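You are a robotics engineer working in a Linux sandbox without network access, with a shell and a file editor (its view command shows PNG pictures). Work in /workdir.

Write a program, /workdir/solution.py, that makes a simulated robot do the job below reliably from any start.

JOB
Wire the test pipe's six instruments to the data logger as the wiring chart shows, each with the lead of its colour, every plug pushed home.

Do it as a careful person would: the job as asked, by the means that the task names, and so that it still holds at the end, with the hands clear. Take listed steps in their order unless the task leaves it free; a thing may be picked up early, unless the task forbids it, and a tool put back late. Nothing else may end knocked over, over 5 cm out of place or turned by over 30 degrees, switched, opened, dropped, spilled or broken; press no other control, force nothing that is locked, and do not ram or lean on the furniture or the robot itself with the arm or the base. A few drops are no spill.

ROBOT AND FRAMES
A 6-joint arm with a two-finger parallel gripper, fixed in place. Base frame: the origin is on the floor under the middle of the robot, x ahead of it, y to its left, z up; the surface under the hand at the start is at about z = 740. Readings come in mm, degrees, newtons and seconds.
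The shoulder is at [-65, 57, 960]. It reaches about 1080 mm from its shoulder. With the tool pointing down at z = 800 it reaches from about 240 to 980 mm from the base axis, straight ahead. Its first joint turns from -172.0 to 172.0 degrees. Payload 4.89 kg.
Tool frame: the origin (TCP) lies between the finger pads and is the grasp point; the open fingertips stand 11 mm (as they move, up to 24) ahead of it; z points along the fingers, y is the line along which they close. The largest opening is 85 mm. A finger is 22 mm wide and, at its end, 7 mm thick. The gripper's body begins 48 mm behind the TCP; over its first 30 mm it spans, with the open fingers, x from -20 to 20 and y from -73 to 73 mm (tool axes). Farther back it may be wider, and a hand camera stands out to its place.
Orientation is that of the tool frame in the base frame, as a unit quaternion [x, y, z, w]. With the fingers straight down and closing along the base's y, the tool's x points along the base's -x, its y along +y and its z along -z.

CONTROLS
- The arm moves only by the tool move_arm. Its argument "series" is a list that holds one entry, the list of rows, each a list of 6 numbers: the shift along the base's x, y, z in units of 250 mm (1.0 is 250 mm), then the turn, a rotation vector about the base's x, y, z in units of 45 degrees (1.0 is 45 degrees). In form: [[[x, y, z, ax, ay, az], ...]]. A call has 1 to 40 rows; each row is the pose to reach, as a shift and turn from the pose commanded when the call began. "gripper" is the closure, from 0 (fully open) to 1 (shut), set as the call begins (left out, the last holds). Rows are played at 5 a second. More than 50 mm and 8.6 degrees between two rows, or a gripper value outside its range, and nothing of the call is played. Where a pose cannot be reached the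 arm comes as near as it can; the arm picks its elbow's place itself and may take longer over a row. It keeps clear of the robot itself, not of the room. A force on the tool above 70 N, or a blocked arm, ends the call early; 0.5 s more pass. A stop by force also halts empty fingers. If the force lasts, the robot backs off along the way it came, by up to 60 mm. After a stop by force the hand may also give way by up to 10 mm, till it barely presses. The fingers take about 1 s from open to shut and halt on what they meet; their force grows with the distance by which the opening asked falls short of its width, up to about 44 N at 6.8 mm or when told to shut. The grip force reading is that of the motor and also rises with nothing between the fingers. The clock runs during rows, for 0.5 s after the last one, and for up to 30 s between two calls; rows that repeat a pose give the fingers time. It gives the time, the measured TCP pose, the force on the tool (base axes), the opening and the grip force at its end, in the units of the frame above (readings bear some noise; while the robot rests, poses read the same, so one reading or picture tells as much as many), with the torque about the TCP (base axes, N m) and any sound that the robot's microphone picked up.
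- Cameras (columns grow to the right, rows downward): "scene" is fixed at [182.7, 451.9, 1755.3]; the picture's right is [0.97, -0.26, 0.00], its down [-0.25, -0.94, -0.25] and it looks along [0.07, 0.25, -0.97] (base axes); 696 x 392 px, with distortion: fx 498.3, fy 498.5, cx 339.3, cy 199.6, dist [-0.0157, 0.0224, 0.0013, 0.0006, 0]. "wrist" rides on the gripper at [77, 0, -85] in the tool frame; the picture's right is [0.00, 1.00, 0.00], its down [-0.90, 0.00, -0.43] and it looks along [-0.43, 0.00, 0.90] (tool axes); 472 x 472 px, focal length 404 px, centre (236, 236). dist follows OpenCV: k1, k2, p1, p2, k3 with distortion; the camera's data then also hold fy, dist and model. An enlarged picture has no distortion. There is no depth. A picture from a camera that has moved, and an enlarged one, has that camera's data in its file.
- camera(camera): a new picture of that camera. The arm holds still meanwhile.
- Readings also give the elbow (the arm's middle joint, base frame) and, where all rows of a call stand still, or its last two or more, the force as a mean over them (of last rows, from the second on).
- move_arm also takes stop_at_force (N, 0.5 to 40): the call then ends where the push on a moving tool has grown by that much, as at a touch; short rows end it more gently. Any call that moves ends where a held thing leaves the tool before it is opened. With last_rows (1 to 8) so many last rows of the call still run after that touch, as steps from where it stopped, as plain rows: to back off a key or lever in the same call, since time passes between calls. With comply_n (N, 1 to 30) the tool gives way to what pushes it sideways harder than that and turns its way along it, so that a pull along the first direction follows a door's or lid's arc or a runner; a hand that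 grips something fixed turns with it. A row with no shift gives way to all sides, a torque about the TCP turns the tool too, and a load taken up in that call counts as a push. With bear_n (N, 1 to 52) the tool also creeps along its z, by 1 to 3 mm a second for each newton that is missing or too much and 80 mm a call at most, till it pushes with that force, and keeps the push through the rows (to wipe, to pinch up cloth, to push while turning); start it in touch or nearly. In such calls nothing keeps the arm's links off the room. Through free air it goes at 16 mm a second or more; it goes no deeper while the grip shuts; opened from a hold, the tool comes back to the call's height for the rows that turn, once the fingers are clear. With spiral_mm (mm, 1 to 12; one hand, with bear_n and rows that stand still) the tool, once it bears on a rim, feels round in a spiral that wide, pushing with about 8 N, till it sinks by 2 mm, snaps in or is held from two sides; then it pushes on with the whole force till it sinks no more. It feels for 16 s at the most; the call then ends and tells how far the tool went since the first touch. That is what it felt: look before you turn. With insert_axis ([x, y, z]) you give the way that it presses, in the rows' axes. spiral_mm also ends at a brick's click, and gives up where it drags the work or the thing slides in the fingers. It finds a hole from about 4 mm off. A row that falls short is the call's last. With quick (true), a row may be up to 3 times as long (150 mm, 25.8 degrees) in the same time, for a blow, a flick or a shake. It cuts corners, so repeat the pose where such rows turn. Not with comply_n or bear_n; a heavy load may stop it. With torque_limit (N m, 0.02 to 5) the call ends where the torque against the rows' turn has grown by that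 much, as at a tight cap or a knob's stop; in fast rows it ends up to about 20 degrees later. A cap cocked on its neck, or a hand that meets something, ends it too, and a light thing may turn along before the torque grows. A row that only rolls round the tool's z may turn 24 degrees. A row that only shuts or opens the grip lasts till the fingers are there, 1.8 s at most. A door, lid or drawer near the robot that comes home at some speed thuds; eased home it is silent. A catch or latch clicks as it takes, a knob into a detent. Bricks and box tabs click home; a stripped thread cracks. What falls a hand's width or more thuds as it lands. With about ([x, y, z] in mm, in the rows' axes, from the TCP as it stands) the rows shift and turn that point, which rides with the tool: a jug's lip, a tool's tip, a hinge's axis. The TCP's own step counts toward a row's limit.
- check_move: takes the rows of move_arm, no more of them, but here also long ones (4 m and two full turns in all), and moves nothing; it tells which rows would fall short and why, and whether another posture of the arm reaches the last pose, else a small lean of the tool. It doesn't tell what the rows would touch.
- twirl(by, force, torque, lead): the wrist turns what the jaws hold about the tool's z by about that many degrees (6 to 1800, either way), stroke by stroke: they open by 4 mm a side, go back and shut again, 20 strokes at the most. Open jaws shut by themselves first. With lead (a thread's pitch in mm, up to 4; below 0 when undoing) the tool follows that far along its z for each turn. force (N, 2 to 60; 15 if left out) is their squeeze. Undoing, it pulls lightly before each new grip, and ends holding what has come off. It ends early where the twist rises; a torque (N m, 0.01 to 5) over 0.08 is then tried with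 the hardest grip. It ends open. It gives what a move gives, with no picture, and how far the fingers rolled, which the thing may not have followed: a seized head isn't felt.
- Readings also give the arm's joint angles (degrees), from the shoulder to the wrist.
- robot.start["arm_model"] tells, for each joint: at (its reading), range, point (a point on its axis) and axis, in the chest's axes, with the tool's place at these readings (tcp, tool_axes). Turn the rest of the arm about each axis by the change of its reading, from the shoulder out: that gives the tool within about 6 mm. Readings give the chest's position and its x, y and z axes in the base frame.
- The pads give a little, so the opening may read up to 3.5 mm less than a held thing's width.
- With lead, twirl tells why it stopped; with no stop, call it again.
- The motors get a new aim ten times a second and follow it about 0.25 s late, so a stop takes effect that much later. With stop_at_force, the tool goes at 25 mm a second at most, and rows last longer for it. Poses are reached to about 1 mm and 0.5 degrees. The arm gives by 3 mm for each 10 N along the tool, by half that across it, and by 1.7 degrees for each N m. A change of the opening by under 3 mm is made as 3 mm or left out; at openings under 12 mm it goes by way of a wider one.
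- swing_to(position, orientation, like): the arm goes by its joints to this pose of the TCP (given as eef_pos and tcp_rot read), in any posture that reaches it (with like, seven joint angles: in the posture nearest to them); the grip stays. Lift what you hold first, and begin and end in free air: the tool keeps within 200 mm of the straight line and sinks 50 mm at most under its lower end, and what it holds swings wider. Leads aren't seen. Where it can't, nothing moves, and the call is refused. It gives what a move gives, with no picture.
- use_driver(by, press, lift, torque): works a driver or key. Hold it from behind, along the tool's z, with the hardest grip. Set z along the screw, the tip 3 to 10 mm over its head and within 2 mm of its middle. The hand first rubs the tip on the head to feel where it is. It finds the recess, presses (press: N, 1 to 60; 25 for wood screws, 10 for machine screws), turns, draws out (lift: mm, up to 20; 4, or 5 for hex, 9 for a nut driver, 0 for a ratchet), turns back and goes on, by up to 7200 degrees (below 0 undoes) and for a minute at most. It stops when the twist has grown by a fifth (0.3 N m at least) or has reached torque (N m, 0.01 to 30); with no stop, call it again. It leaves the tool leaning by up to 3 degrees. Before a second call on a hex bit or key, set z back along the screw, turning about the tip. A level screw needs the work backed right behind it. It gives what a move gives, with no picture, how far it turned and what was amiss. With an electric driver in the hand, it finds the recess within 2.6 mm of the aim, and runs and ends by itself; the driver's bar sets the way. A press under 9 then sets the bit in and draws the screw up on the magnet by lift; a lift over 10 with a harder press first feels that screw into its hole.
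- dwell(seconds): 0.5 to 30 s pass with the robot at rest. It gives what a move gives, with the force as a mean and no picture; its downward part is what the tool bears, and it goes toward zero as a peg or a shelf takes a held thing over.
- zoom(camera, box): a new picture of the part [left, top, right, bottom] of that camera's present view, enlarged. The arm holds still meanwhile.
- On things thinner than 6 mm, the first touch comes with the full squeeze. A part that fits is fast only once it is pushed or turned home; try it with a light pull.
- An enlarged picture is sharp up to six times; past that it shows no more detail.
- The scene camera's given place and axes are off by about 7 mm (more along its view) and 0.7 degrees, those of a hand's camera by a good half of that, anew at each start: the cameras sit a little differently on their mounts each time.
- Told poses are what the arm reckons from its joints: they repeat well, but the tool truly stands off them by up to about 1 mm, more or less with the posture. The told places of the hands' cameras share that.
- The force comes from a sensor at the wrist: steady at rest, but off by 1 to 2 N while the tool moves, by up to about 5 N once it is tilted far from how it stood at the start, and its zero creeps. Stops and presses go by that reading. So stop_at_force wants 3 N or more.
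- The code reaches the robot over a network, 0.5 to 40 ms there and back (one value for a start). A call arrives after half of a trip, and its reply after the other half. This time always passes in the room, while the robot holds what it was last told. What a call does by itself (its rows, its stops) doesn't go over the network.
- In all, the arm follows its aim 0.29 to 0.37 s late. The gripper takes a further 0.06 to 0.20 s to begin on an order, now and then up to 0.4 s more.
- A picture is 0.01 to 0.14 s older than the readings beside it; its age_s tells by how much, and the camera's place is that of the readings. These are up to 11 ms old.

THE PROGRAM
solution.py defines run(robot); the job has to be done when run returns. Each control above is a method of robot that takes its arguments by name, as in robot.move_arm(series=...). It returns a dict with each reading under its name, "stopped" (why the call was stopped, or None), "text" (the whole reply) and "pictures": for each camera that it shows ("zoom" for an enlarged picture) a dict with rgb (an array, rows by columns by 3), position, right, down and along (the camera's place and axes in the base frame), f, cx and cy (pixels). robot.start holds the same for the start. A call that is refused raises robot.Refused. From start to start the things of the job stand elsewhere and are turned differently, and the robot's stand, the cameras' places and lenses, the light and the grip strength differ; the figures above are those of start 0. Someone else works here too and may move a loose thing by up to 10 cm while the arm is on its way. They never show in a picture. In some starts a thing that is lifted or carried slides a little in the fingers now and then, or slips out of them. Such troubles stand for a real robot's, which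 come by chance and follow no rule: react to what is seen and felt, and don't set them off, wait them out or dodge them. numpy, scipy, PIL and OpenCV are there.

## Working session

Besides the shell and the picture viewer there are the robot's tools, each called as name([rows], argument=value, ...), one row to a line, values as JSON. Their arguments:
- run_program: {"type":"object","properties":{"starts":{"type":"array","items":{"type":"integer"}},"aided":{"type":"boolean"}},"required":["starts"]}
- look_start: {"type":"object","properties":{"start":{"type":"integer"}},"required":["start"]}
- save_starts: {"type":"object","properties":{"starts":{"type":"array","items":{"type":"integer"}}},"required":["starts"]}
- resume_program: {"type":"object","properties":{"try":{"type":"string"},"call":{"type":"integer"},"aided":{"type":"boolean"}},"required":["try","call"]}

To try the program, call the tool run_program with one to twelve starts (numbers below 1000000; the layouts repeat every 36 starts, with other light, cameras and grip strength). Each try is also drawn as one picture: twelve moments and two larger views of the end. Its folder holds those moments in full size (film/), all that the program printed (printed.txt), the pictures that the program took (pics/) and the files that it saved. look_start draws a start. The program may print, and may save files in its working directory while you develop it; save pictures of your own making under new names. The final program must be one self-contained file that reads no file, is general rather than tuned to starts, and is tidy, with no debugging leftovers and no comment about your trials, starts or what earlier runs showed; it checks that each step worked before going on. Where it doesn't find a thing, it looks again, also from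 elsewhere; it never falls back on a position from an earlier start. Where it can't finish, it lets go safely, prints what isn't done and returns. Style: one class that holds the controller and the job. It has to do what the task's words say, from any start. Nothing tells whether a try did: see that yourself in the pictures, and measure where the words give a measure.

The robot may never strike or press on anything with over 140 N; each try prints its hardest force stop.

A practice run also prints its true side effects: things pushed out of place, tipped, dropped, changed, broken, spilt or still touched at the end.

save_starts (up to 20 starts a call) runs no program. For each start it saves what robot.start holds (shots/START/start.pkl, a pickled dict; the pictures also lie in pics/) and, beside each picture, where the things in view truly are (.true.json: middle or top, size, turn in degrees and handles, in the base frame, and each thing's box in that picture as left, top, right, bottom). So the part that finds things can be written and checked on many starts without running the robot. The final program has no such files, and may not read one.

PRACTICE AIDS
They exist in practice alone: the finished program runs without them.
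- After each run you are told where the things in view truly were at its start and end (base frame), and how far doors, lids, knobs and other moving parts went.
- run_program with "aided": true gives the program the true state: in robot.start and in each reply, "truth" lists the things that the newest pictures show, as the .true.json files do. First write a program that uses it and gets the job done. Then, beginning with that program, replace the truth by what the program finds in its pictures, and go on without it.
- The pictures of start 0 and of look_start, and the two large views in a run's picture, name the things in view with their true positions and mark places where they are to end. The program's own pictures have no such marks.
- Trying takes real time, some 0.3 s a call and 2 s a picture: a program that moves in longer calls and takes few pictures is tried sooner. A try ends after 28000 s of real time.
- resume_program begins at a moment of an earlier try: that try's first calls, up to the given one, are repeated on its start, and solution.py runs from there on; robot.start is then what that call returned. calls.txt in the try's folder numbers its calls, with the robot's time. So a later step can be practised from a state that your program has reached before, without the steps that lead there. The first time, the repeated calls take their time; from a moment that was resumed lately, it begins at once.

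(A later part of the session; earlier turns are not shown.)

```bash
cd /workdir && cat p0_head.py && cat p5_plan.py
```

```text
"""Wires the test pipe's six instruments to the data logger, as the wiring chart shows.

Lengths are in mm, angles in degrees, forces in N. The bench frame has its origin on the table under the middle of
the logger's socket face: x to the right along the pipe, y into the sockets, z up. A plug's frame has its origin in
the middle of its body: x toward the pin, y across, z up.
"""
from collections import Counter, namedtuple
from itertools import permutations, product

import cv2
import numpy as np
from scipy import ndimage
from scipy.optimize import isotonic_regression, least_squares, linear_sum_assignment
from scipy.spatial.distance import cdist
from scipy.spatial.transform import Rotation

Kind = namedtuple("Kind", "width pin hole round")
Socket = namedtuple("Socket", "name place kind light")
Plug = namedtuple("Plug", "colour pos rot score")
Grip = namedtuple("Grip", "pos rot opening cost")

BARREL = Kind(width=13.0, pin=9.5, hole=(3.2, 3.2), round=True)
JACK = Kind(width=13.0, pin=14.0, hole=(2.2, 2.2), round=True)
USB = Kind(width=15.0, pin=13.0, hole=(6.4, 4.4), round=False)

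SOCKETS = (
    Socket("inlet pressure", (-300, 16, 48.8), BARREL, True),
    Socket("inlet temperature", (-240, 16, 48.8), JACK, True),
    Socket("reference meter", (-180, 16, 48.8), USB, False),
    Socket("port 1", (-100, 0, 35.8), BARREL, False),
    Socket("port 2", (-60, 0, 35.8), JACK, False),
    Socket("port 3", (-20, 0, 35.8), USB, False),
    Socket("port 4", (20, 0, 35.8), USB, False),
    Socket("port 5", (60, 0, 35.8), BARREL, False),
    Socket("port 6", (100, 0, 35.8), JACK, False),
    Socket("test meter", (180, 16, 48.8), USB, False),
    Socket("outlet pressure", (240, 16, 48.8), BARREL, True),
    Socket("outlet temperature", (300, 16, 48.8), JACK, True),
)
INSTRUMENTS, PORTS = SOCKETS[:3] + SOCKETS[9:], SOCKETS[3:9]
HUES = {"red": 359, "orange": 24, "yellow": 47, "green": 135, "blue": 224}
COLOURS = (*HUES, "white")

# The bench and the leads.
TABLE_Z, LOGGER_WIDTH = 740.0, 250.0
BODY_LENGTH, BODY_HEIGHT, BODY_ROUNDING = 28.0, 13.0, 2.0
SLEEVE_LENGTH, SLEEVE_RADII = 10.0, (4.4, 2.8)
CORD_LENGTH, CORD_WIDTH = 345.0, 4.0
OPENINGS_ON_PLUG, OPENINGS_ON_CORD = (11.8, 20.3), (1.0, 7.0)

# The hand and the arm. The pairs of tuples are tables: a finger's thickness by the distance from its tip, and the
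# steepest rise of the upper arm by the first joint's angle.
FULL_OPENING, FINGER_REACH, FINGER_WIDTH = 85.0, 24.4, 22.0
FINGER_THICKNESS = (0, 7, 14, 70), (9, 13, 14, 59)
UPPER_ARM, FOREARM, WRIST_LINK, WRIST_ASIDE, WRIST_BEHIND_TCP = 425.0, 392.0, 100.0, 133.0, 242.0
LEAST_SPAN, GREATEST_SPAN, WRIST_ROLL = 165.0, 795.0, 166.0
STEEPEST_RISE = (60, 140), (105, 73)

# The way of working. Wired leads hang out as far as WIRED_LEADS_END; the others wait in a row behind that line.
CARRY_HEIGHT, HOVER_HEIGHT = 62.0, 78.0
SEATING_PUSH, HARDEST_PUSH = 17.0, 30.0
WIRED_LEADS_END, SPARE_LEADS_END, SPARE_LEADS_SIDE, LEAD_SPACING, SPREAD = -188.0, -411.0, 320.0, 115.0, 130.0
ROUNDS, SETBACKS_IN_A_ROW = 70, 12

# The steps in which a socket's face and a cord are searched.
GRAIN, CORD_STEP = 0.2, 6.0

# Fitting a plug to its outline: how far it may be off (shift, then turn), and how far its colour may bleed.
LYING_FLAT, LYING_ANYHOW = (4, 4, 0.05, 0.1, 0.1, 10), (4, 4, 4, 8, 8, 10)
HELD_AS_TAKEN, HELD_ANYHOW = (1.5, 0.5, 0.2, 0.3, 0.3, 1), (4, 0.5, 3, 0.3, 12, 1)
IN_SOCKET = (4, 1, 0.3, 0.5, 1, 3)
BLEED = 0.4
HELD_PLUG_BOX = (126, 200, 346, 420)

UP = np.array([0.0, 0.0, 1.0])


class Trouble(Exception):
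    """A step did not work out."""


class Wiring:
    """The arm's controller and the wiring job."""

    def __init__(self, robot):
        self.robot = robot
        self.reading = robot.start
        self.pos, self.rot = self.measured()
        self.opening = FULL_OPENING
        self.sounds = ""
        self.arm_base = np.add(robot.start["chest position"], robot.start["arm_model"]["point"][0])
        self.mount = np.zeros(6)
        self.origin, self.axes = np.array([0.0, 0.0, TABLE_Z]), np.eye(3)
        self.gains = np.ones(3, np.float32)
        self.plan = {}
        self.seated = {}
        self.loose = []
        self.overview = []
        self.setbacks, self.drawings, self.unhookings = Counter(), Counter(), Counter()
        self.failures = 0
        self.tried = []
        self.twisted = set()


    # ---------------------------------------------------------------- surveying the table

    def open_sockets(self, colour):
        return [socket for socket in self.plan[colour] if socket not in self.seated]

    def plugs_of(self, colour):
        return [plug for plug in self.loose if plug.colour == colour]

    def other_plugs(self, plug):
        every = self.loose + [self.seated_plug(socket) for socket in self.seated]
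        return [other for other in every if other.colour != plug.colour or not self.overlap(plug, other)]

    @staticmethod
    def overlap(plug, other):
        along, across, up = np.abs((other.pos - plug.pos) @ plug.rot)
        return along < 24 and across < 9 and up < 20

    @staticmethod
    def other_colours(colour):
        return tuple(other for other in COLOURS if other != colour)

    def loose_plugs(self, views, colour):
        wanted, found, kept = len(self.open_sockets(colour)), [], []
        for view in views if wanted else []:
            for plug in self.find_plugs(view, colour):
                fit = self.fit_plug([view], plug, LYING_FLAT)
                found.append(fit._replace(score=(plug.score + fit.score) / 2))
        for plug in sorted(found, key=lambda plug: -plug.score):
            if plug.score > 0.6 and not any(self.overlap(plug, other) for other in kept):
                kept.append(plug)
        return kept[:wanted]

    def survey(self):
        """Looks over the table, farther afield where a plug is missing, and notes the loose plugs."""
        side = 1 if self.to_bench(self.pos)[0] < 0 else -1
        self.overview = []
        for places in (((-260, -223), (0, -223), (260, -223)), ((390, -110), (130, -110), (-130, -110), (-390, -110))):
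            self.overview += [self.look_from((side * x, y, 368), 0, -15) for x, y in places]
            self.loose = [plug for colour in self.plan for plug in self.loose_plugs(self.overview, colour)]
            if len(self.loose) + len(self.seated) == len(SOCKETS):
                break

    def seen(self, views, colours, points, without=None):
        """How surely each point shows one of these colours, taken from the view that looks most steeply on it."""
        shape = np.shape(points)[:-1]
        points = np.reshape(points, (1, -1, 3))
        values, slants = [], []
        for view in views:
            key = (colours, None if without is None else without.pos.tobytes())
            if key not in view:
                image = np.max([self.colours(view)[colour] for colour in colours], 0)
                if without is not None:
                    image[self.plug_mask(view, without, 1.5)] = 0
                view[key] = np.where(self.unhidden(view) > 0, image, np.nan).astype(np.float32)
            values.append(self.sample(view, view[key], points)[0])
            ray = points[0] - view["pos"]
            slants.append(np.where(np.isnan(values[-1]), np.inf, np.hypot(*ray[:, :2].T) / np.abs(ray[:, 2])))
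        return np.nan_to_num(np.take_along_axis(np.array(values), np.argmin(slants, 0)[None], 0)).reshape(shape)

    def trace(self, plug):
        """Follows the lead from the middle of a plug; returns points along it, and how far it turns to the left."""
        point = plug.pos - plug.rot[:, 0] * (BODY_LENGTH / 2 + SLEEVE_LENGTH)
        heading, floor = np.arctan2(-plug.rot[1, 0], -plug.rot[0, 0]), self.origin[2] + CORD_WIDTH / 2
        kink, bend = (a.reshape(-1, 1) for a in np.meshgrid(np.linspace(-0.5, 0.5, 11), np.linspace(-0.06, 0.06, 9)))
        points, headings, ahead = [point], [heading], np.arange(1, 13) * CORD_STEP / 3
        shown = 1
        while len(points) * CORD_STEP < CORD_LENGTH and len(points) < shown + 20:
            angles = heading + kink + bend * ahead
            arcs = point + np.cumsum(CORD_STEP / 3 * np.stack([np.cos(angles), np.sin(angles), 0 * angles], -1), 1)
            sag = np.exp(-(((len(points) - 1) * CORD_STEP + ahead) / 70) ** 2)
            arcs[..., 2] = floor + (points[0][2] - floor) * sag
            own = self.seen(self.overview, (plug.colour,), arcs)
            scores = np.maximum(own, 0.5 * self.seen(self.overview, self.other_colours(plug.colour), arcs)).mean(1)
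            best = (scores - 0.25 * np.abs(kink[:, 0]) - 1.5 * np.abs(bend[:, 0])).argmax()
            if scores[best] < 0.15:
                break
            point, heading = arcs[best, 2], angles[best, 2]
            points.append(point)
            headings.append(heading)
            shown = len(points) if own[best, :3].mean() > 0.4 else shown
        body = [plug.pos - k * CORD_STEP * plug.rot[:, 0] for k in range(4)]
        return np.array(body + points[:shown]), headings[shown - 1] - headings[0]

    def on_top(self, others, colour, points):
        """At points of a lead: from 1 where one of the others is seen on top to -1 where the lead itself is."""
        return self.seen(self.overview, others, points) - self.seen(self.overview, (colour,), points)

    def buried(self, colour):
        """How much other leads weigh on this one: about 1 for each that crosses over it, more near a plug."""
        weights = []
        for plug in self.plugs_of(colour):
            path = self.trace(plug)[0][:34]
            over = self.on_top(self.other_colours(colour), colour, np.linspace(path[:-1], path[1:], 5))
            covered = np.minimum((over > 0.3).sum(0), 3) / 3
            weights += [2 - spot.start / 20 for spot, in ndimage.find_objects(ndimage.label(covered > 0.5)[0])]
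        return sum(weights)

    def hook(self):
        """Where two loose leads cross once over and once under: the plug that can be lifted across to part them,
        the other lead's colour and the crossing that stays. None if there is no such plug."""
        paths = {colour: [np.concatenate(np.linspace(path[:-1], path[1:], 4, endpoint=False, axis=1))
                          for path, _ in map(self.trace, self.plugs_of(colour))]
                 for colour in self.plan if len(self.plugs_of(colour)) == 2}
        options, half = [], int(CORD_LENGTH / 2 / (CORD_STEP / 4))
        for upper, lower in permutations(paths, 2):
            for path in paths[lower] if self.unhookings[frozenset((upper, lower))] < 2 else []:
                meets = [cdist(path[:, :2], other[:, :2]) < CORD_WIDTH / 2 for other in paths[upper]]
                spots = [spot for spot, in ndimage.find_objects(ndimage.label(np.hstack(meets).any(1))[0])]
                over = self.on_top((upper,), lower, path)
                if len(spots) < 2 or over[spots[0]].mean() < 0.2 or over[spots[1]].mean() > -0.2:
                    continue
                for plug, cord, meet in zip(self.plugs_of(upper), paths[upper], meets):
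                    for along in np.flatnonzero(meet[spots[0]].any(0)[:half])[:1]:
                        if (self.on_top(self.other_colours(upper), upper, cord[:along + 1]) > 0.3).sum() < 2:
                            options.append((spots[0].start + along, len(options), plug, lower, path[spots[1]].mean(0)))
        return min(options)[2:] if options else None

    def crowding(self, plug, place, ahead):
        """How bad a spot this is for the plug to lie on, pointing this way."""
        frame = np.array([ahead, np.cross(UP, ahead), UP]).T
        patch = self.grid(np.arange(-24, 33, 3.0), np.arange(-24, 25, 3.0)) @ frame.T
        patch += np.r_[place[:2], self.origin[2] + 3]
        x, y, _ = self.to_bench(place)
        astray = max(y + 75, 0) / 25 + max(-300 - y, 0) / 25 + max(abs(x) - 340, 0) / 25
        neighbours = sum(max(40 - np.linalg.norm(other.pos - place), 0) / 25 for other in self.other_plugs(plug))
        return (8 * self.seen(self.overview, self.other_colours(plug.colour), patch).mean() + astray + neighbours
                + max(abs(self.yaw_of(ahead)) - 90, 0) / 200)

    def slack(self, colour, point, length):
        """How much of this length of cord is to spare between a point and the lead's seated plug, if it has one."""
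        ends = [self.to_base(socket.place) - self.axes[:, 1] * (BODY_LENGTH + SLEEVE_LENGTH)
                for socket in self.plan[colour] if socket in self.seated]
        return min([length - np.linalg.norm(end - point) for end in ends], default=np.inf)

    # ---------------------------------------------------------------- choosing what to take, and how

    def collides(self, pos, rot, opening, plug):
        """Whether the hand, coming down to this pose, would meet the rig or a plug other than this one."""
        hand = [(x * (12.5 if up < 36 else 22), side * (opening / 2 + share * np.interp(up, *FINGER_THICKNESS)),
                 FINGER_REACH - up)
                for x, side, share, up in product(np.linspace(-1, 1, 5), (-1, 1), (-0.1, 0.5, 1), range(0, 72, 7))]
        camera = [(x, y, z) for x in (35, 60, 85, 105) for y in (-25, 25) for z in (-65, -115)]
        points = pos + np.array(hand + camera) @ rot.T
        x, y, z = self.to_bench(points).T
        hit = (np.abs(x) < 345) & (y > np.where(np.abs(x) < 146, -1, 15)) & (z < 76)
        for other in self.other_plugs(plug):
            along, across, up = ((points - other.pos) @ other.rot).T
            kind = self.kind(other.colour)
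            radius = np.where(np.abs(along) < BODY_LENGTH / 2 + 0.5, kind.width / 2, max(kind.hole[0], 3.5))
            hit |= (along > -26) & (along < BODY_LENGTH / 2 + kind.pin) & (np.abs(across) < radius) & (up < 8)
        return hit.any()

    def can_stand(self, pos, rot, opening, plug):
        return self.stretch(pos, rot) > 0 and not self.cramped(pos, rot) and not self.collides(pos, rot, opening, plug)

    def covering(self, views, plug):
        """The share of a plug's top that other leads lie on."""
        top = self.grid(np.linspace(-13, 13, 14), np.linspace(-4, 4, 4), BODY_HEIGHT / 2)
        return self.seen(views, self.other_colours(plug.colour), plug.pos + top @ plug.rot.T).mean()

    def grip_on(self, views, plug, point, yaw, pitch, width):
        """A grip round a plug's body or its cord at a point; the cost tells how much is in the fingers' way."""
        square, flat = self.attitude(yaw, pitch), self.axes @ self.turn(UP, yaw + 90)
        rot = self.allowed(point, square)
        opening = max(width + 8, 16) + BODY_LENGTH * abs(rot[:, 1] @ flat[:, 0])
        along, thin = np.linspace(-13, 13, 14), width <= CORD_WIDTH
        across = np.linspace(width / 2 + 2.5, opening / 2 + 8, 6)
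        beside = np.array([self.grid(along, side * across, -2) for side in (-1, 1)])
        beside = self.seen(views, self.other_colours(plug.colour) if thin else COLOURS, point + beside @ flat.T, plug)
        over = self.grid(along, np.linspace(-0.3, 0.3, 4) * width, width / 2)
        over = self.seen(views, self.other_colours(plug.colour), point + over @ flat.T)
        clutter = beside.mean(1).max()
        if thin:
            own = self.grid(along, (-16, -12, -8, 8, 12, 16))
            clutter += self.seen(views, (plug.colour,), point + own @ flat.T).mean()
        clearance = -1.0 if thin else max(4.6 if clutter > 0.03 else 1.5, point[2] - self.origin[2] - 5.5)
        tip = np.r_[point[:2], self.origin[2] + clearance + FINGER_WIDTH / 2 * abs(np.sin(np.radians(pitch)))]
        pos = tip - FINGER_REACH * rot[:, 2]
        if not self.can_stand(pos, rot, opening, plug):
            return Grip(pos, rot, opening, np.inf)
        repeats = sum(np.linalg.norm(point - before) < 12 for before in self.tried)
        cost = clutter * (12 if thin else 1.5) + 12 * max(over.mean() - 0.02, 0) + 0.4 * repeats
        return Grip(pos, rot, opening, cost)

    def pitch_for(self, socket):
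        """The least forward lean of the fingers with which the arm reaches a socket."""
        for pitch in range(6, 26, 2):
            rot = self.attitude(0, pitch)
            if self.stretch(self.to_base(socket.place) - 20 * rot[:, 2], rot) > 0:
                break
        return pitch

    def plugging_grip(self, views, plug, socket):
        """The best grip from which the plug can go straight into the socket."""
        least, yaw, width = self.pitch_for(socket), self.yaw_of(plug.rot[:, 0]), self.kind(plug.colour).width
        tilt = np.degrees(np.arcsin(plug.rot[2, 0]))
        grips = []
        for extra, back, aside in product((0, 6, 12), (1.5, 4.5, 7.5), (0, -2.3, 2.3)):
            pitch = np.clip(least + extra + tilt, -5, 28)
            grip = self.grip_on(views, plug, plug.pos + plug.rot @ (-back, aside, 0), yaw, pitch, width)
            grips.append(grip._replace(cost=grip.cost + 0.01 * (back + extra) + 0.05 * abs(aside) + (abs(tilt) > 14)))
        return min(grips, key=lambda grip: grip.cost)

    def pinch(self, views, plug):
        """The best grip that will do to move a plug, if need be a shallow one or one on an end of its body."""
        yaw, width, grips = self.yaw_of(plug.rot[:, 0]), self.kind(plug.colour).width, []
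        for back, aside, up in product(range(-20, 21, 5), (0, -3, 3), (0, 6.7)):
            grip = self.grip_on(views, plug, plug.pos + plug.rot @ (-back, aside, 0) + up * UP, yaw, 0, width)
            grips.append(grip._replace(cost=grip.cost + 0.015 * abs(back) + 0.03 * abs(aside) + 0.04 * up))
        return min(grips, key=lambda grip: grip.cost)

    def socket_for(self, plug):
        """The socket for a loose plug, so that it is neither carried round its mate nor puts a loop in the cord."""
        sockets = self.open_sockets(plug.colour)
        if len(sockets) == 1:
            return sockets[0]
        _, turning = self.trace(plug)
        for mate in self.plugs_of(plug.colour):
            common = plug.rot[:, 0] + mate.rot[:, 0]
            if mate is not plug and np.linalg.norm(common) > 1.5:
                turning = (mate.pos - plug.pos) @ np.cross(common, UP)
            elif mate is not plug and abs(turning) < 1.5:
                turning = (mate.pos - plug.pos) @ self.axes[:, 0]
        return sockets[0] if turning > 0 else sockets[1]

    def choose(self):
        """The next colour, plug and socket: a started lead first, then one that lies on top and will cover no plug.

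        A lead's first plug is the one whose way to its socket spreads the lead out instead of folding it over.
        """
        options = []
        for colour, (left, right) in self.plan.items():
            plugs, wanted = self.plugs_of(colour), self.open_sockets(colour)
            order = 0.7 * self.setbacks[colour]
            if len(wanted) == 2:
                covers = sum(left.place[0] < x < right.place[0] and y > WIRED_LEADS_END for x, y, _ in
                             (self.to_bench(plug.pos) for plug in self.loose if plug.colour != colour))
                order += 4 + 0.3 * covers + self.buried(colour)
            if wanted and not plugs:
                options.append((order + 2.5, len(options), colour, None, wanted[0]))
            for plug in plugs:
                socket = self.socket_for(plug)
                spread = min([(socket.place[0] - self.to_bench(mate.pos)[0]) * (1 if socket is right else -1)
                              for mate in plugs if mate is not plug] + [SPREAD])
                cost = min(self.plugging_grip(self.overview, plug, socket).cost, 1.0) + 3 * max(0.85 - plug.score, 0)
                options.append((order + cost + min(1 - spread / SPREAD, 2), len(options), colour, plug, socket))
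        self.log("options", " ".join(f"{p.colour[0]}({self.to_bench(p.pos)[0]:.0f},{self.to_bench(p.pos)[1]:.0f},{self.yaw_of(p.rot[:,0]):.0f}|{p.score:.2f})>{s.place[0]}:{c:.2f}" if p else f"{k}?:{c:.2f}" for c, _, k, p, s in sorted(options)))  #DBG
        return min(options)[2:]
```

```bash
cd /workdir && cat p6_act.py
```

```text
    # ---------------------------------------------------------------- taking and putting down

    def hover(self, point, yaw, pitch):
        """Brings the half-open fingers over a point of the bench; returns the view from there."""
        rot = self.attitude(yaw, pitch)
        tip = np.r_[point[:2], self.origin[2] + HOVER_HEIGHT]
        self.travel(*self.within_reach(tip - FINGER_REACH * rot[:, 2], rot), HOVER_HEIGHT + 60, opening=40)
        self.settle()
        return self.picture()

    def inspect(self, plug, pitch):
        """Looks at a plug from beside and from straight over it; returns its pose and the two views."""
        yaw = self.yaw_of(plug.rot[:, 0])
        flat = self.axes @ self.turn(UP, yaw + 90)
        outward = (plug.pos - self.arm_base) * [1, 1, 0]
        side = np.copysign(60, flat[:, 1] @ outward * (550 - np.linalg.norm(outward)))
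        place = self.to_bench(plug.pos + flat @ [10 - pitch * 1.5, side, 0])
        views = [self.look_from((*place[:2], 135), yaw, pitch, 40)]
        near = [other for other in self.find_plugs(views[0], plug.colour) if self.overlap(plug, other)
                and other.rot[:, 0] @ plug.rot[:, 0] > 0.8]
        plug = self.fit_plug(views, near[0] if near else plug, LYING_FLAT)
        if plug.score > 0.3:
            views.append(self.hover(plug.pos, yaw, pitch))
            free, plug = self.fit_plug(views, plug, LYING_ANYHOW), self.fit_plug(views, plug, LYING_FLAT)
            self.log("inspect", plug.colour, self.to_bench(free.pos).round(1), Rotation.from_matrix(self.axes.T @ free.rot).as_euler("ZYX", degrees=True).round(1), round(free.score, 2), round(plug.score, 2))  #DBG
            if free.score > plug.score + (0 if abs(free.rot[2, 0]) > 0.1 else 0.1):
                plug = free
        if plug.score <= 0.3:
            raise Trouble(f"the {plug.colour} plug is not where it was seen")
        return plug, views

    def grasp(self, grip, widths):
        """Goes down on a grip and shuts the fingers, which must then stand within these widths."""
        self.move(grip.pos + UP * (self.pos[2] - grip.pos[2]), grip.rot, opening=grip.opening, hold=2)
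        if self.move(grip.pos, step=5, hold=1, stop_at_force=6) and self.pos[2] > grip.pos[2] + 3:
            raise Trouble("the fingers met something on the way down")
        force = self.force().round(1)  #DBG
        self.move(opening=0)
        self.log("grasp", self.to_bench(self.measured()[0]).round(1), round(grip.cost, 2), force, self.force().round(1), self.reading["grip_width"], self.reading["finger_force"])  #DBG
        if not widths[0] < self.reading["grip_width"] < widths[1]:
            raise Trouble("the fingers did not shut on what they were meant to")

    def take_plug(self, plug, grip):
        """Grips a plug's body; returns its pose in the tool's frame."""
        self.tried.append(plug.pos)
        self.grasp(grip, OPENINGS_ON_PLUG)
        if self.reading["grip_width"] < self.kind(plug.colour).width - 1.2:
            self.twisted.add(plug.colour)
            raise Trouble(f"the {plug.colour} plug lies on its side")
        held = self.in_hand(plug)
        return held._replace(pos=held.pos * [1, 0, 1])

    def take_cord(self, plug, point, yaw):
        """Finds a plug's cord near a point, from straight over it, and grips it there."""
        self.tried.append(point)
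        view = self.hover(point, yaw, 0)
        frames = [(aside, skew) for aside in range(-12, 13) for skew in range(-20, 21, 5)]
        strips = [point + self.grid(np.arange(-9, 10, 3.0), aside + np.array([-1.5, 0, 1.5]))
                  @ (self.axes @ self.turn(UP, yaw + skew + 90)).T for aside, skew in frames]
        cover = self.seen([view], (plug.colour,), np.array(strips)).mean(1)
        best = (cover - np.abs(frames) @ [0.01, 0.001]).argmax()
        grip = self.grip_on([view], plug, strips[best].mean(0), yaw + frames[best][1], 0, CORD_WIDTH)
        if cover[best] < 0.5 or grip.cost == np.inf:
            raise Trouble(f"the {plug.colour} cord is not where it was seen")
        self.grasp(grip, OPENINGS_ON_CORD)

    def let_go(self):
        """Eases any push, opens the fingers a little and lifts the hand straight up."""
        self.move(*self.measured())
        if self.opening == 0:
            self.move(opening=max(self.reading["grip_width"] + 8, 16))
        self.move(np.r_[self.pos[:2], max(self.pos[2], self.origin[2] + HOVER_HEIGHT + 25)], step=15)

    def put_down(self, plug, held):
        """Lays the held plug on a clear spot of the table, drawing it backward as it comes down."""
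        x, y, _ = self.to_bench(self.in_room(held).pos)
        spots = self.to_base(self.grid(x + np.arange(-120, 121, 20), np.arange(-260, -79, 20), BODY_HEIGHT / 2))
        spot = self.to_bench(min(spots, key=lambda spot: self.crowding(plug, spot, self.axes[:, 1])
                                 + np.linalg.norm(self.to_bench(spot)[:2] - (x, y)) / 400
                                 + max(70 - self.slack(held.colour, spot, CORD_LENGTH), 0) / 10))
        self.log("put down", spot.round())  #DBG
        away = self.pos + self.axes[:, 1] * min(-55 - y, 0)
        over, rot = self.tool_pose(held, (spot[0], min(spot[1] + 35, -55), CARRY_HEIGHT))
        self.follow([(away, self.rot), (np.r_[away[:2], over[2]], self.rot), (over, rot)], step=10, stop_at_force=12)
        low = self.origin[2] + FINGER_REACH * -self.rot[2, 2] + FINGER_WIDTH / 2 * abs(self.rot[2, 0]) + 1.5
        self.move(np.r_[self.pos[:2], low + 6], step=5, stop_at_force=6)
        self.move(self.pos - 35 * self.axes[:, 1], step=5, stop_at_force=6)
        self.move(np.r_[self.pos[:2], low], step=2, stop_at_force=4)
        self.move(opening=40)
        self.picture()  #DBG

    # ---------------------------------------------------------------- arranging the leads

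    def cord_grips(self, plug, path, indices):
        """The ways to grip a cord at these points of its path: index, direction to the plug, yaw and cost."""
        for k in indices:
            if k + 2 < len(path):
                ahead = (path[k - 2] - path[k + 2]) * [1, 1, 0]
                yaw = (self.yaw_of(ahead) + 90) % 180 - 90
                cost = self.grip_on(self.overview, plug, path[k], yaw, 0, CORD_WIDTH).cost
                if cost < np.inf:
                    yield k, ahead / np.linalg.norm(ahead), yaw, cost

    def crossing(self, colours, start, end):
        """How much of these leads lies across the fingers' way from one point of the table to another."""
        frame = self.axes @ self.turn(UP, self.yaw_of(end - start) + 90)
        lane = start + self.grid(np.arange(0, np.linalg.norm(end - start) + 16, 2.0), np.arange(-14, 15, 4.0)) @ frame.T
        across = self.seen(self.overview, colours, lane).reshape(8, -1).mean(0) if colours else np.zeros(1)
        return ndimage.uniform_filter1d(across, 8).max()

    def draw_back(self, colour, x):
        """Takes a loose lead by the middle of its cord and draws it to its place, far from the sockets."""
        self.drawings[colour] += 1
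        options, middle = [], round((CORD_LENGTH / 2 + BODY_LENGTH / 2 + SLEEVE_LENGTH) / CORD_STEP)
        end = self.to_base((x, SPARE_LEADS_END, FINGER_REACH + 17))
        wired = tuple(other for other in self.plan if not self.open_sockets(other))
        for plug in self.plugs_of(colour):
            path, _ = self.trace(plug)
            for k, _, yaw, cost in self.cord_grips(plug, path, range(middle - 14, middle + 15)):
                if (plug.pos - path[k]) @ self.axes[:, 1] > 0 and self.crossing(wired, path[k], end) < 0.05:
                    options.append((cost + abs(k - middle) / 12, len(options), plug, path[k], yaw))
        if not options:
            raise Trouble(f"the {colour} cord can't be taken near its middle")
        cost, _, plug, point, yaw = min(options)
        self.log("draw", colour, round(cost, 2), self.to_bench(point).round(), round(yaw), round(x))  #DBG
        self.take_cord(plug, point, yaw)
        end, rot = self.within_reach(end, self.attitude(np.copysign(90, yaw)))
        self.follow([(np.r_[self.pos[:2], end[2]], self.rot), (end, rot)], step=10, stop_at_force=8)
        self.log("drawn", self.to_bench(self.pos).round(), self.force().round(1), self.reading["grip_width"])  #DBG

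    def lead_in_the_way(self):
        """The unwired lead to draw back next, lest wired ones come to lie on its plugs, and its place in the row."""
        places = {colour: self.to_bench(np.concatenate([self.trace(plug)[0] for plug in self.plugs_of(colour)]))
                  for colour in self.plan if self.plugs_of(colour)}
        near = [colour for colour in places
                if places[colour][:, 1].max() > WIRED_LEADS_END and self.drawings[colour] < 3]
        self.log("places", " ".join(f"{p.colour[0]}({self.to_bench(p.pos)[0]:.0f},{self.to_bench(p.pos)[1]:.0f},{self.yaw_of(p.rot[:,0]):.0f}|{p.score:.2f})" for p in self.loose), {c: self.buried(c) for c in near})  #DBG
        if not near or any(len(self.open_sockets(colour)) == 1 for colour in self.plan):
            return None
        colour = min(near, key=lambda colour: 2 * self.drawings[colour] + self.buried(colour)
                     + places[colour][:, 1].mean() / 300)
        row = sorted(places, key=lambda colour: places[colour][:, 0].mean())
        steps = LEAD_SPACING * np.arange(len(row))
        first = isotonic_regression([places[colour][:, 0].mean() for colour in row] - steps).x
        return colour, (np.clip(first, -SPARE_LEADS_SIDE, SPARE_LEADS_SIDE - steps[-1]) + steps)[row.index(colour)]

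    def winding(self, plug, socket):
        """For a started lead: its seated sleeve's end, the side (1: left) of its open socket, and how far the free
        plug has to turn to face the sockets if the cord is to come out without a loop."""
        mate = next(other for other in self.plan[plug.colour] if other is not socket)
        root = self.to_base(mate.place) - self.axes[:, 1] * (BODY_LENGTH + SLEEVE_LENGTH)
        side = np.sign(mate.place[0] - socket.place[0])
        bearing = side * self.yaw_of(plug.pos - root) % 360
        usual = bearing + np.clip(bearing - 180, -60, 60) * 1.5
        return root, side, usual + (side * self.yaw_of(plug.rot[:, 0]) - usual + 180) % 360 - 180

    def lay_out(self, views, plug, socket):
        """Swings the free plug of a started lead round its seated mate, so that the cord lies open and untwisted."""
        self.twisted.discard(plug.colour)
        self.tried.append(plug.pos)
        root, side, winding = self.winding(plug, socket)

        def place(bearing, radius):
            return np.r_[root[:2], plug.pos[2]] + self.axes @ self.turn(UP, side * bearing) @ [0, radius, 0]

        end = min(((bearing, radius) for bearing in range(120, 156, 5) for radius in (280, 300, 320)),
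                  key=lambda end: self.crowding(plug, place(*end), place(end[0] - 15, 1) - place(0, 0)))
        spin, shoulder = side * (end[0] - 15 - winding), self.shoulder_yaw(plug.pos, self.attitude())
        yaw = min(side * winding + 180 * np.arange(-3, 4), key=lambda yaw: 9 * max(abs(yaw - shoulder) - WRIST_ROLL, 0)
                  + abs(yaw + spin / 2 - shoulder))
        grip = self.grip_on(views, plug, plug.pos - 2 * plug.rot[:, 0], yaw, 0, self.kind(plug.colour).width)
        self.log("lay out", plug.colour, round(winding), end, round(spin), round(yaw), round(grip.cost, 2))  #DBG
        if grip.cost > 2:
            return self.free(views, plug)
        angle = side * (end[0] - side * self.yaw_of(plug.pos - root) % 360)
        self.swing(plug, grip, root, (angle, end[1]), (yaw, spin), 22)

    def unhook(self, plug, other, pivot):
        """Lifts a plug across the lead that its own is hooked into, and lays it between that lead's plugs."""
        self.unhookings[frozenset((plug.colour, other))] += 1
        plug, views = self.inspect(plug, 0)
        mouth = (np.mean([end.pos for end in self.plugs_of(other)], 0) - pivot) * [1, 1, 0]
        ahead, length = mouth / np.linalg.norm(mouth), np.linalg.norm((plug.pos - pivot)[:2])
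        radius = min(length + np.arange(-45, 16, 15),
                     key=lambda radius: self.crowding(plug, pivot + radius * ahead, ahead) + abs(radius - length) / 150)
        yaw = self.yaw_of(plug.rot[:, 0])
        angle, spin = ((self.yaw_of(ahead) - start + 180) % 360 - 180 for start in (self.yaw_of(plug.pos - pivot), yaw))
        grip = self.pinch(views, plug)
        self.log("unhook", plug.colour, other, self.to_bench(pivot).round(), round(angle), round(length), round(radius), round(spin), round(grip.cost, 2))  #DBG
        if grip.cost > 1.5:
            raise Trouble(f"the {plug.colour} plug can't be lifted across the {other} lead")
        self.swing(plug, grip, pivot, (angle, radius), (self.tool_yaw(grip.pos, grip.rot), spin), CARRY_HEIGHT)
        self.unhookings[frozenset((plug.colour, other))] += 1

    def swing(self, plug, grip, pivot, end, yaws, height):
        """Takes a plug, carries it at a height round a pivot by an angle to a radius, and lays it down there.

        The yaws are the one that the tool starts with and how far it turns on the way.
        """
        self.grasp(grip, OPENINGS_ON_PLUG)
        arm = (plug.pos - pivot) * [1, 1, 0]
        growth, poses = end[1] / np.linalg.norm(arm) - 1, []
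        for share in np.linspace(0, 1, 9):
            pos = self.pos - arm + self.turn(UP, share * end[0]) @ arm * (1 + share ** 0.4 * growth)
            shoulder = self.shoulder_yaw(pos, grip.rot)
            yaw = np.clip(yaws[0] + share * yaws[1], shoulder - WRIST_ROLL, shoulder + WRIST_ROLL)
            poses.append(self.within_reach(pos + height * UP, self.attitude(yaw)))
        self.follow(poses, step=15, stop_at_force=8)
        self.picture()  #DBG
        self.move(np.r_[self.pos[:2], grip.pos[2]], step=4, stop_at_force=4)
        self.picture()  #DBG
        self.move(opening=self.reading["grip_width"] + 10)

    def free(self, views, plug):
        """Moves a hemmed-in plug into the open by whatever part of it can be pinched, or else by its cord."""
        grip = self.pinch(views, plug)
        self.log("free", plug.colour, round(grip.cost, 2), ((grip.pos - plug.pos) @ plug.rot).round(1), round(self.covering(views, plug), 2))  #DBG
        if grip.cost > 1.5 or self.covering(views, plug) > 0.03:
            return self.tug(plug.colour, plug)
        self.put_down(plug, self.take_plug(plug, grip))

    def tug(self, colour, plug):
        """Draws a plug that can't be taken where it lies, or can't be made out, into the open by its cord."""
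        if plug is None:
            mates = [self.seated_plug(socket) for socket in self.plan[colour] if socket in self.seated]
            if not mates:
                raise Trouble(f"the {colour} lead is not in sight")
            path = self.trace(mates[0])[0][::-1]
            plug = Plug(colour, path[0], np.eye(3), 0.0)
        else:
            path, _ = self.trace(plug)
        options = []
        for k, ahead, yaw, cost in self.cord_grips(plug, path, range(6, 40)):
            for swing in range(-60, 61, 20):
                for steps in (8, 12, 17):
                    drawn = np.outer(np.arange(steps + 1) * CORD_STEP, self.turn(UP, swing) @ ahead)
                    way = np.r_[path[:k], path[k] - drawn]
                    pointing = (way[steps] - way[steps + 4]) * [1, 1, 0]
                    spot = self.crowding(plug, way[steps], pointing / np.linalg.norm(pointing))
                    taut = max(25 - self.slack(colour, way[-1], CORD_LENGTH - (k - 4) * CORD_STEP), 0) / 10
                    risk = taut + 15 * self.crossing(self.other_colours(colour), path[k], way[-1])
                    roll = yaw + swing - self.shoulder_yaw(way[-1], self.attitude())
                    if abs(roll) < WRIST_ROLL and SPARE_LEADS_END + 40 < self.to_bench(way[-1])[1] < -60:
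                        effort = k / 30 + abs(swing) / 200 + steps / 100
                        options.append((cost + spot + risk + effort, k, yaw, swing, tuple(way[-1] - path[k])))
        if not options:
            raise Trouble(f"the {colour} cord can't be taken anywhere")
        cost, k, yaw, swing, pull = min(options)
        self.log("tug", colour, round(cost, 2), k, self.to_bench(path[k]).round(), round(yaw), swing, (np.array(pull) @ self.axes).round())  #DBG
        self.take_cord(plug, path[k], yaw)
        self.follow([(self.pos + 6 * UP, self.rot), (self.pos + 6 * UP + pull, self.turn(UP, swing) @ self.rot)],
                    step=5, stop_at_force=8)
        self.log("tugged", self.force().round(1), self.reading["grip_width"])  #DBG
        self.picture()  #DBG

    # ---------------------------------------------------------------- plugging in

    def in_hand(self, plug):
        """A plug's pose in the tool's frame, given that the pads square it."""
        pos, rot = self.measured()
        ahead = plug.rot[:, 0] @ rot * [1, 0, 1]
        ahead /= np.linalg.norm(ahead)
        across = np.array([0, np.sign(plug.rot[:, 1] @ rot[:, 1]), 0])
        return plug._replace(pos=(plug.pos - pos) @ rot, rot=np.array([ahead, across, np.cross(ahead, across)]).T)

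    def in_room(self, held):
        pos, rot = self.measured()
        return held._replace(pos=pos + rot @ held.pos, rot=rot @ held.rot)

    def look_at_held(self, held):
        """Measures how the plug sits in the fingers now."""
        view, expected = self.picture(HELD_PLUG_BOX), self.in_room(held)
        plug = self.fit_plug([view], expected, HELD_AS_TAKEN, (4.0, 2.0, 1.0))
        free = self.fit_plug([view], expected, HELD_ANYHOW, (6.0, 3.0, 1.5, 1.0))
        for q in (plug, free): self.log("held", ((q.pos - expected.pos) @ q.rot).round(2), Rotation.from_matrix(expected.rot.T @ q.rot).as_rotvec(degrees=True).round(1), round(q.score, 2))  #DBG
        if np.linalg.norm(plug.pos - expected.pos) > 2.5 or free.score > plug.score + 0.15:
            plug = free
        held = self.in_hand(plug)
        jut = BODY_LENGTH / 2 + (held.pos - (-FINGER_WIDTH / 2, 0, FINGER_REACH)) @ held.rot[:, 0]
        self.log("jut", round(jut, 1))  #DBG
        if plug.score < 0.4 or jut < 1.2 or not -8 < np.degrees(np.arcsin(held.rot[2, 0])) < 38:
            raise Trouble(f"the {held.colour} plug sits badly in the fingers")
        return held

    def tool_pose(self, held, place):
        """The tool pose that puts the held plug at this place of the bench, level and facing the sockets."""
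        rot = self.axes @ self.turn(UP, 90) @ held.rot.T
        return self.to_base(place) - rot @ held.pos, rot

    def before_socket(self, held, socket, gap, aside=(0, 0)):
        """The tool pose that leaves this gap between the plug's body and the socket's face."""
        return self.tool_pose(held, np.add(socket.place, (aside[0], -BODY_LENGTH / 2 - gap, aside[1])))

    def offset(self, held, socket):
        """The gap between the held plug's body and the socket's face, and how far it stands aside and above."""
        x, y, z = self.to_bench(self.in_room(held).pos) - socket.place
        return -y - BODY_LENGTH / 2, (x, z)

    def carry(self, held, socket, backward):
        """Draws the held plug back this far, lifts it over the others and brings it just before its socket."""
        plug = self.in_room(held)
        drawn = 2 * UP - backward * plug.rot[:, 0] * [1, 1, 0]
        _, y, z = self.to_bench(plug.pos + drawn)
        lifted = self.pos + drawn + UP * (CARRY_HEIGHT - z)
        arrival, rot = self.before_socket(held, socket, socket.kind.pin + 7)
        poses = [(self.pos + 2 * UP, self.rot), (self.pos + drawn, self.rot), (lifted, self.rot),
                 (lifted + self.axes[:, 1] * min(-55 - y, 0), self.rot),
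                 self.tool_pose(held, (socket.place[0], -55, CARRY_HEIGHT)),
                 (arrival + UP * (CARRY_HEIGHT - socket.place[2]), rot), (arrival, rot)]
        stopped = self.follow(poses, step=15, stop_at_force=9)
        if stopped or self.reading["grip_width"] < self.kind(held.colour).width - 3.5:
            raise Trouble(f"the {held.colour} plug did not arrive ({stopped})")
        self.settle()

    def enter(self, held, socket, aside):
        """Feeds the pin to the socket; returns whether it went in."""
        pin = socket.kind.pin
        if self.move(*self.before_socket(held, socket, pin + 3, aside), step=5):
            raise Trouble(f"the {held.colour} plug can't be brought before {socket.name}")
        self.settle()
        self.move(*self.before_socket(held, socket, pin + 2, aside))
        self.move(*self.before_socket(held, socket, pin - 6, aside), step=2, hold=2)
        self.log("enter", aside, round(pin - self.offset(held, socket)[0], 1), np.round(self.offset(held, socket)[1], 1), (self.force() @ self.axes).round(1))  #DBG
        return self.offset(held, socket)[0] < pin - 2.6

    def push_home(self, held, socket):
        """Pushes the entered plug on, yielding sideways, till it snaps in or the force is used up."""
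        snaps = self.sounds.count("snap")
        for beyond in (2, 5, 8, 11, 14):
            stopped = self.move(*self.before_socket(held, socket, -beyond, self.offset(held, socket)[1]),
                                step=2, hold=2, stop_at_force=HARDEST_PUSH)
            self.log("push", beyond, round(self.offset(held, socket)[0], 1), np.round(self.offset(held, socket)[1], 1), (self.force() @ self.axes).round(1), self.reading.get("heard"))  #DBG
            snapped, push = self.sounds.count("snap") > snaps, -self.force() @ self.axes[:, 1]
            if stopped or push > (SEATING_PUSH if snapped else HARDEST_PUSH):
                break
        return snapped

    def plug_in(self, held, socket):
        """Feels for the socket's mouth, allowing for a plug that has tipped in the fingers, and pushes it home."""
        entered = False
        for tip, aside in ((0, (0, 0)), (0, (0, 2)), (7, (0, 0)), (0, (0, -2)), (-7, (0, 0)), (14, (0, 0)),
                           (0, (2.5, 0)), (0, (-2.5, 0))):
            guess = held._replace(rot=held.rot @ self.turn([0, -1, 0], tip))
            if (entered and any(aside)) or self.stretch(*self.before_socket(guess, socket, 0)) < -15:
                continue
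            self.log("tip", tip) if tip else None  #DBG
            if self.enter(guess, socket, aside):
                entered = True
                if self.push_home(guess, socket):
                    return
            gap, _ = self.offset(guess, socket)
            self.move(self.measured()[0] - self.axes[:, 1] * (socket.kind.pin + 7 - gap), step=3)
            self.settle()
            held = self.look_at_held(held)
        raise Trouble(f"the {held.colour} plug does not go into {socket.name}")

    # ---------------------------------------------------------------- checking

    def look_at_seat(self, socket):
        """The plug in a socket (None if there is none) and how far it seems to stand out of it."""
        seat = self.seated_plug(socket)
        view = self.hover(seat.pos, 0, self.pitch_for(socket))
        plug = max((self.fit_plug([view], seat._replace(pos=seat.pos - out * seat.rot[:, 0]), IN_SOCKET)
                    for out in (0, 4, 8)), key=lambda plug: plug.score)
        self.log("seat", socket.name, ((seat.pos - plug.pos) @ seat.rot).round(2), round(plug.score, 2))  #DBG
        return plug if plug.score > 0.35 else None, (seat.pos - plug.pos) @ seat.rot[:, 0]

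    def check_seat(self, socket):
        """Keeps a socket among the wired ones only if its plug is home; one that has crept out is pushed in again."""
        gap_before = self.seated.pop(socket)
        plug, gap = self.look_at_seat(socket)
        if plug and gap > gap_before + 0.8:
            self.log("REPUSH", socket.name)  #DBG
            rot = self.attitude(0, self.pitch_for(socket))
            pos = plug.pos - 3 * plug.rot[:, 0] - (FINGER_REACH - 4) * rot[:, 2]
            grip = Grip(pos, rot, socket.kind.width + 8, 0.0)
            self.push_home(self.take_plug(plug, grip), socket)
            self.let_go()
            plug, gap = self.look_at_seat(socket)
        if not plug or gap > 3.5:
            raise Trouble(f"{socket.name} has lost its plug")
        self.seated[socket] = gap

    def check_seats(self):
        """Goes over all wired sockets; returns whether the job is done."""
        self.sounds = ""
        for socket in SOCKETS:
            if socket in self.seated:
                self.attempt(self.check_seat, socket)
        return len(self.seated) == len(SOCKETS) and "pop" not in self.sounds

    # ---------------------------------------------------------------- the job

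    def attempt(self, step, *arguments):
        """Carries out a step, and leaves the hand empty and raised whether it works out or not."""
        try:
            step(*arguments)
            self.failures = 0
        except (Trouble, self.robot.Refused) as trouble:
            self.log("TROUBLE", trouble)  #DBG
            print(f"setback: {trouble}")
            self.failures += 1
        if self.opening == 0 or self.to_bench(self.pos)[2] < HOVER_HEIGHT:
            self.let_go()

    def wire_next(self):
        """Seats one more plug, or makes one easier to take."""
        self.survey()
        hook = self.hook()
        if hook:
            return self.unhook(*hook)
        lead = self.lead_in_the_way()
        if lead:
            return self.draw_back(*lead)
        colour, plug, socket = self.choose()
        self.setbacks[colour] += 1
        if plug is None or self.setbacks[colour] % 4 == 0:
            return self.tug(colour, plug)
        plug, views = self.inspect(plug, self.pitch_for(socket))
        grip = self.plugging_grip(views, plug, socket)
        _, side, winding = self.winding(plug, socket)
        folded = abs(side * self.tool_yaw(grip.pos, grip.rot) - winding) > 90
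        if len(self.open_sockets(colour)) == 1 and (folded or colour in self.twisted):
            return self.lay_out(views, plug, socket)
        if grip.cost > 0.8:
            self.log("blocked", grip.cost)  #DBG
            return self.free(views, plug)
        nose = plug.pos + self.grid(np.arange(4, 38, 2.0), np.arange(-10, 11, 2.0), 3) @ plug.rot.T
        covered = self.seen(views, tuple(HUES), nose, plug).mean() > 0.02
        held = self.take_plug(plug, grip)
        try:
            if self.reading["grip_width"] > socket.kind.width + 1.2:
                raise Trouble(f"the {colour} plug is not held squarely")
            self.carry(held, socket, 35 if covered else 0)
            held = self.look_at_held(held)
            self.fault("put_down", socket)  #DBG
            self.plug_in(held, socket)
        except Trouble as trouble:
            self.log("TROUBLE (held)", trouble)  #DBG
            if self.reading["grip_width"] > CORD_WIDTH / 2:
                self.put_down(plug, held)
            raise
        self.log("SEATED", colour, socket.name, covered)  #DBG
        self.fault("pull", socket)  #DBG
        self.let_go()
        self.seated[socket] = 1.4
        self.check_seat(socket)
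        self.setbacks[colour] = 0

    def work(self):
        try:
            self.find_bench()
            self.read_chart()
            for _ in range(ROUNDS):
                if self.failures >= SETBACKS_IN_A_ROW:
                    raise Trouble("no way forward is left")
                if len(self.seated) < len(SOCKETS) and "pop" not in self.sounds:
                    self.attempt(self.wire_next)
                elif self.check_seats():
                    break
        except (Trouble, self.robot.Refused) as trouble:
            print(f"stopped: {trouble}")
        self.finish()

    def finish(self):
        self.let_go()
        self.withdraw()
        missing = [socket.name for socket in SOCKETS if socket not in self.seated]
        self.log("END", missing)  #DBG
        print(f"not wired: {', '.join(missing)}" if missing else "all six instruments are wired")
```

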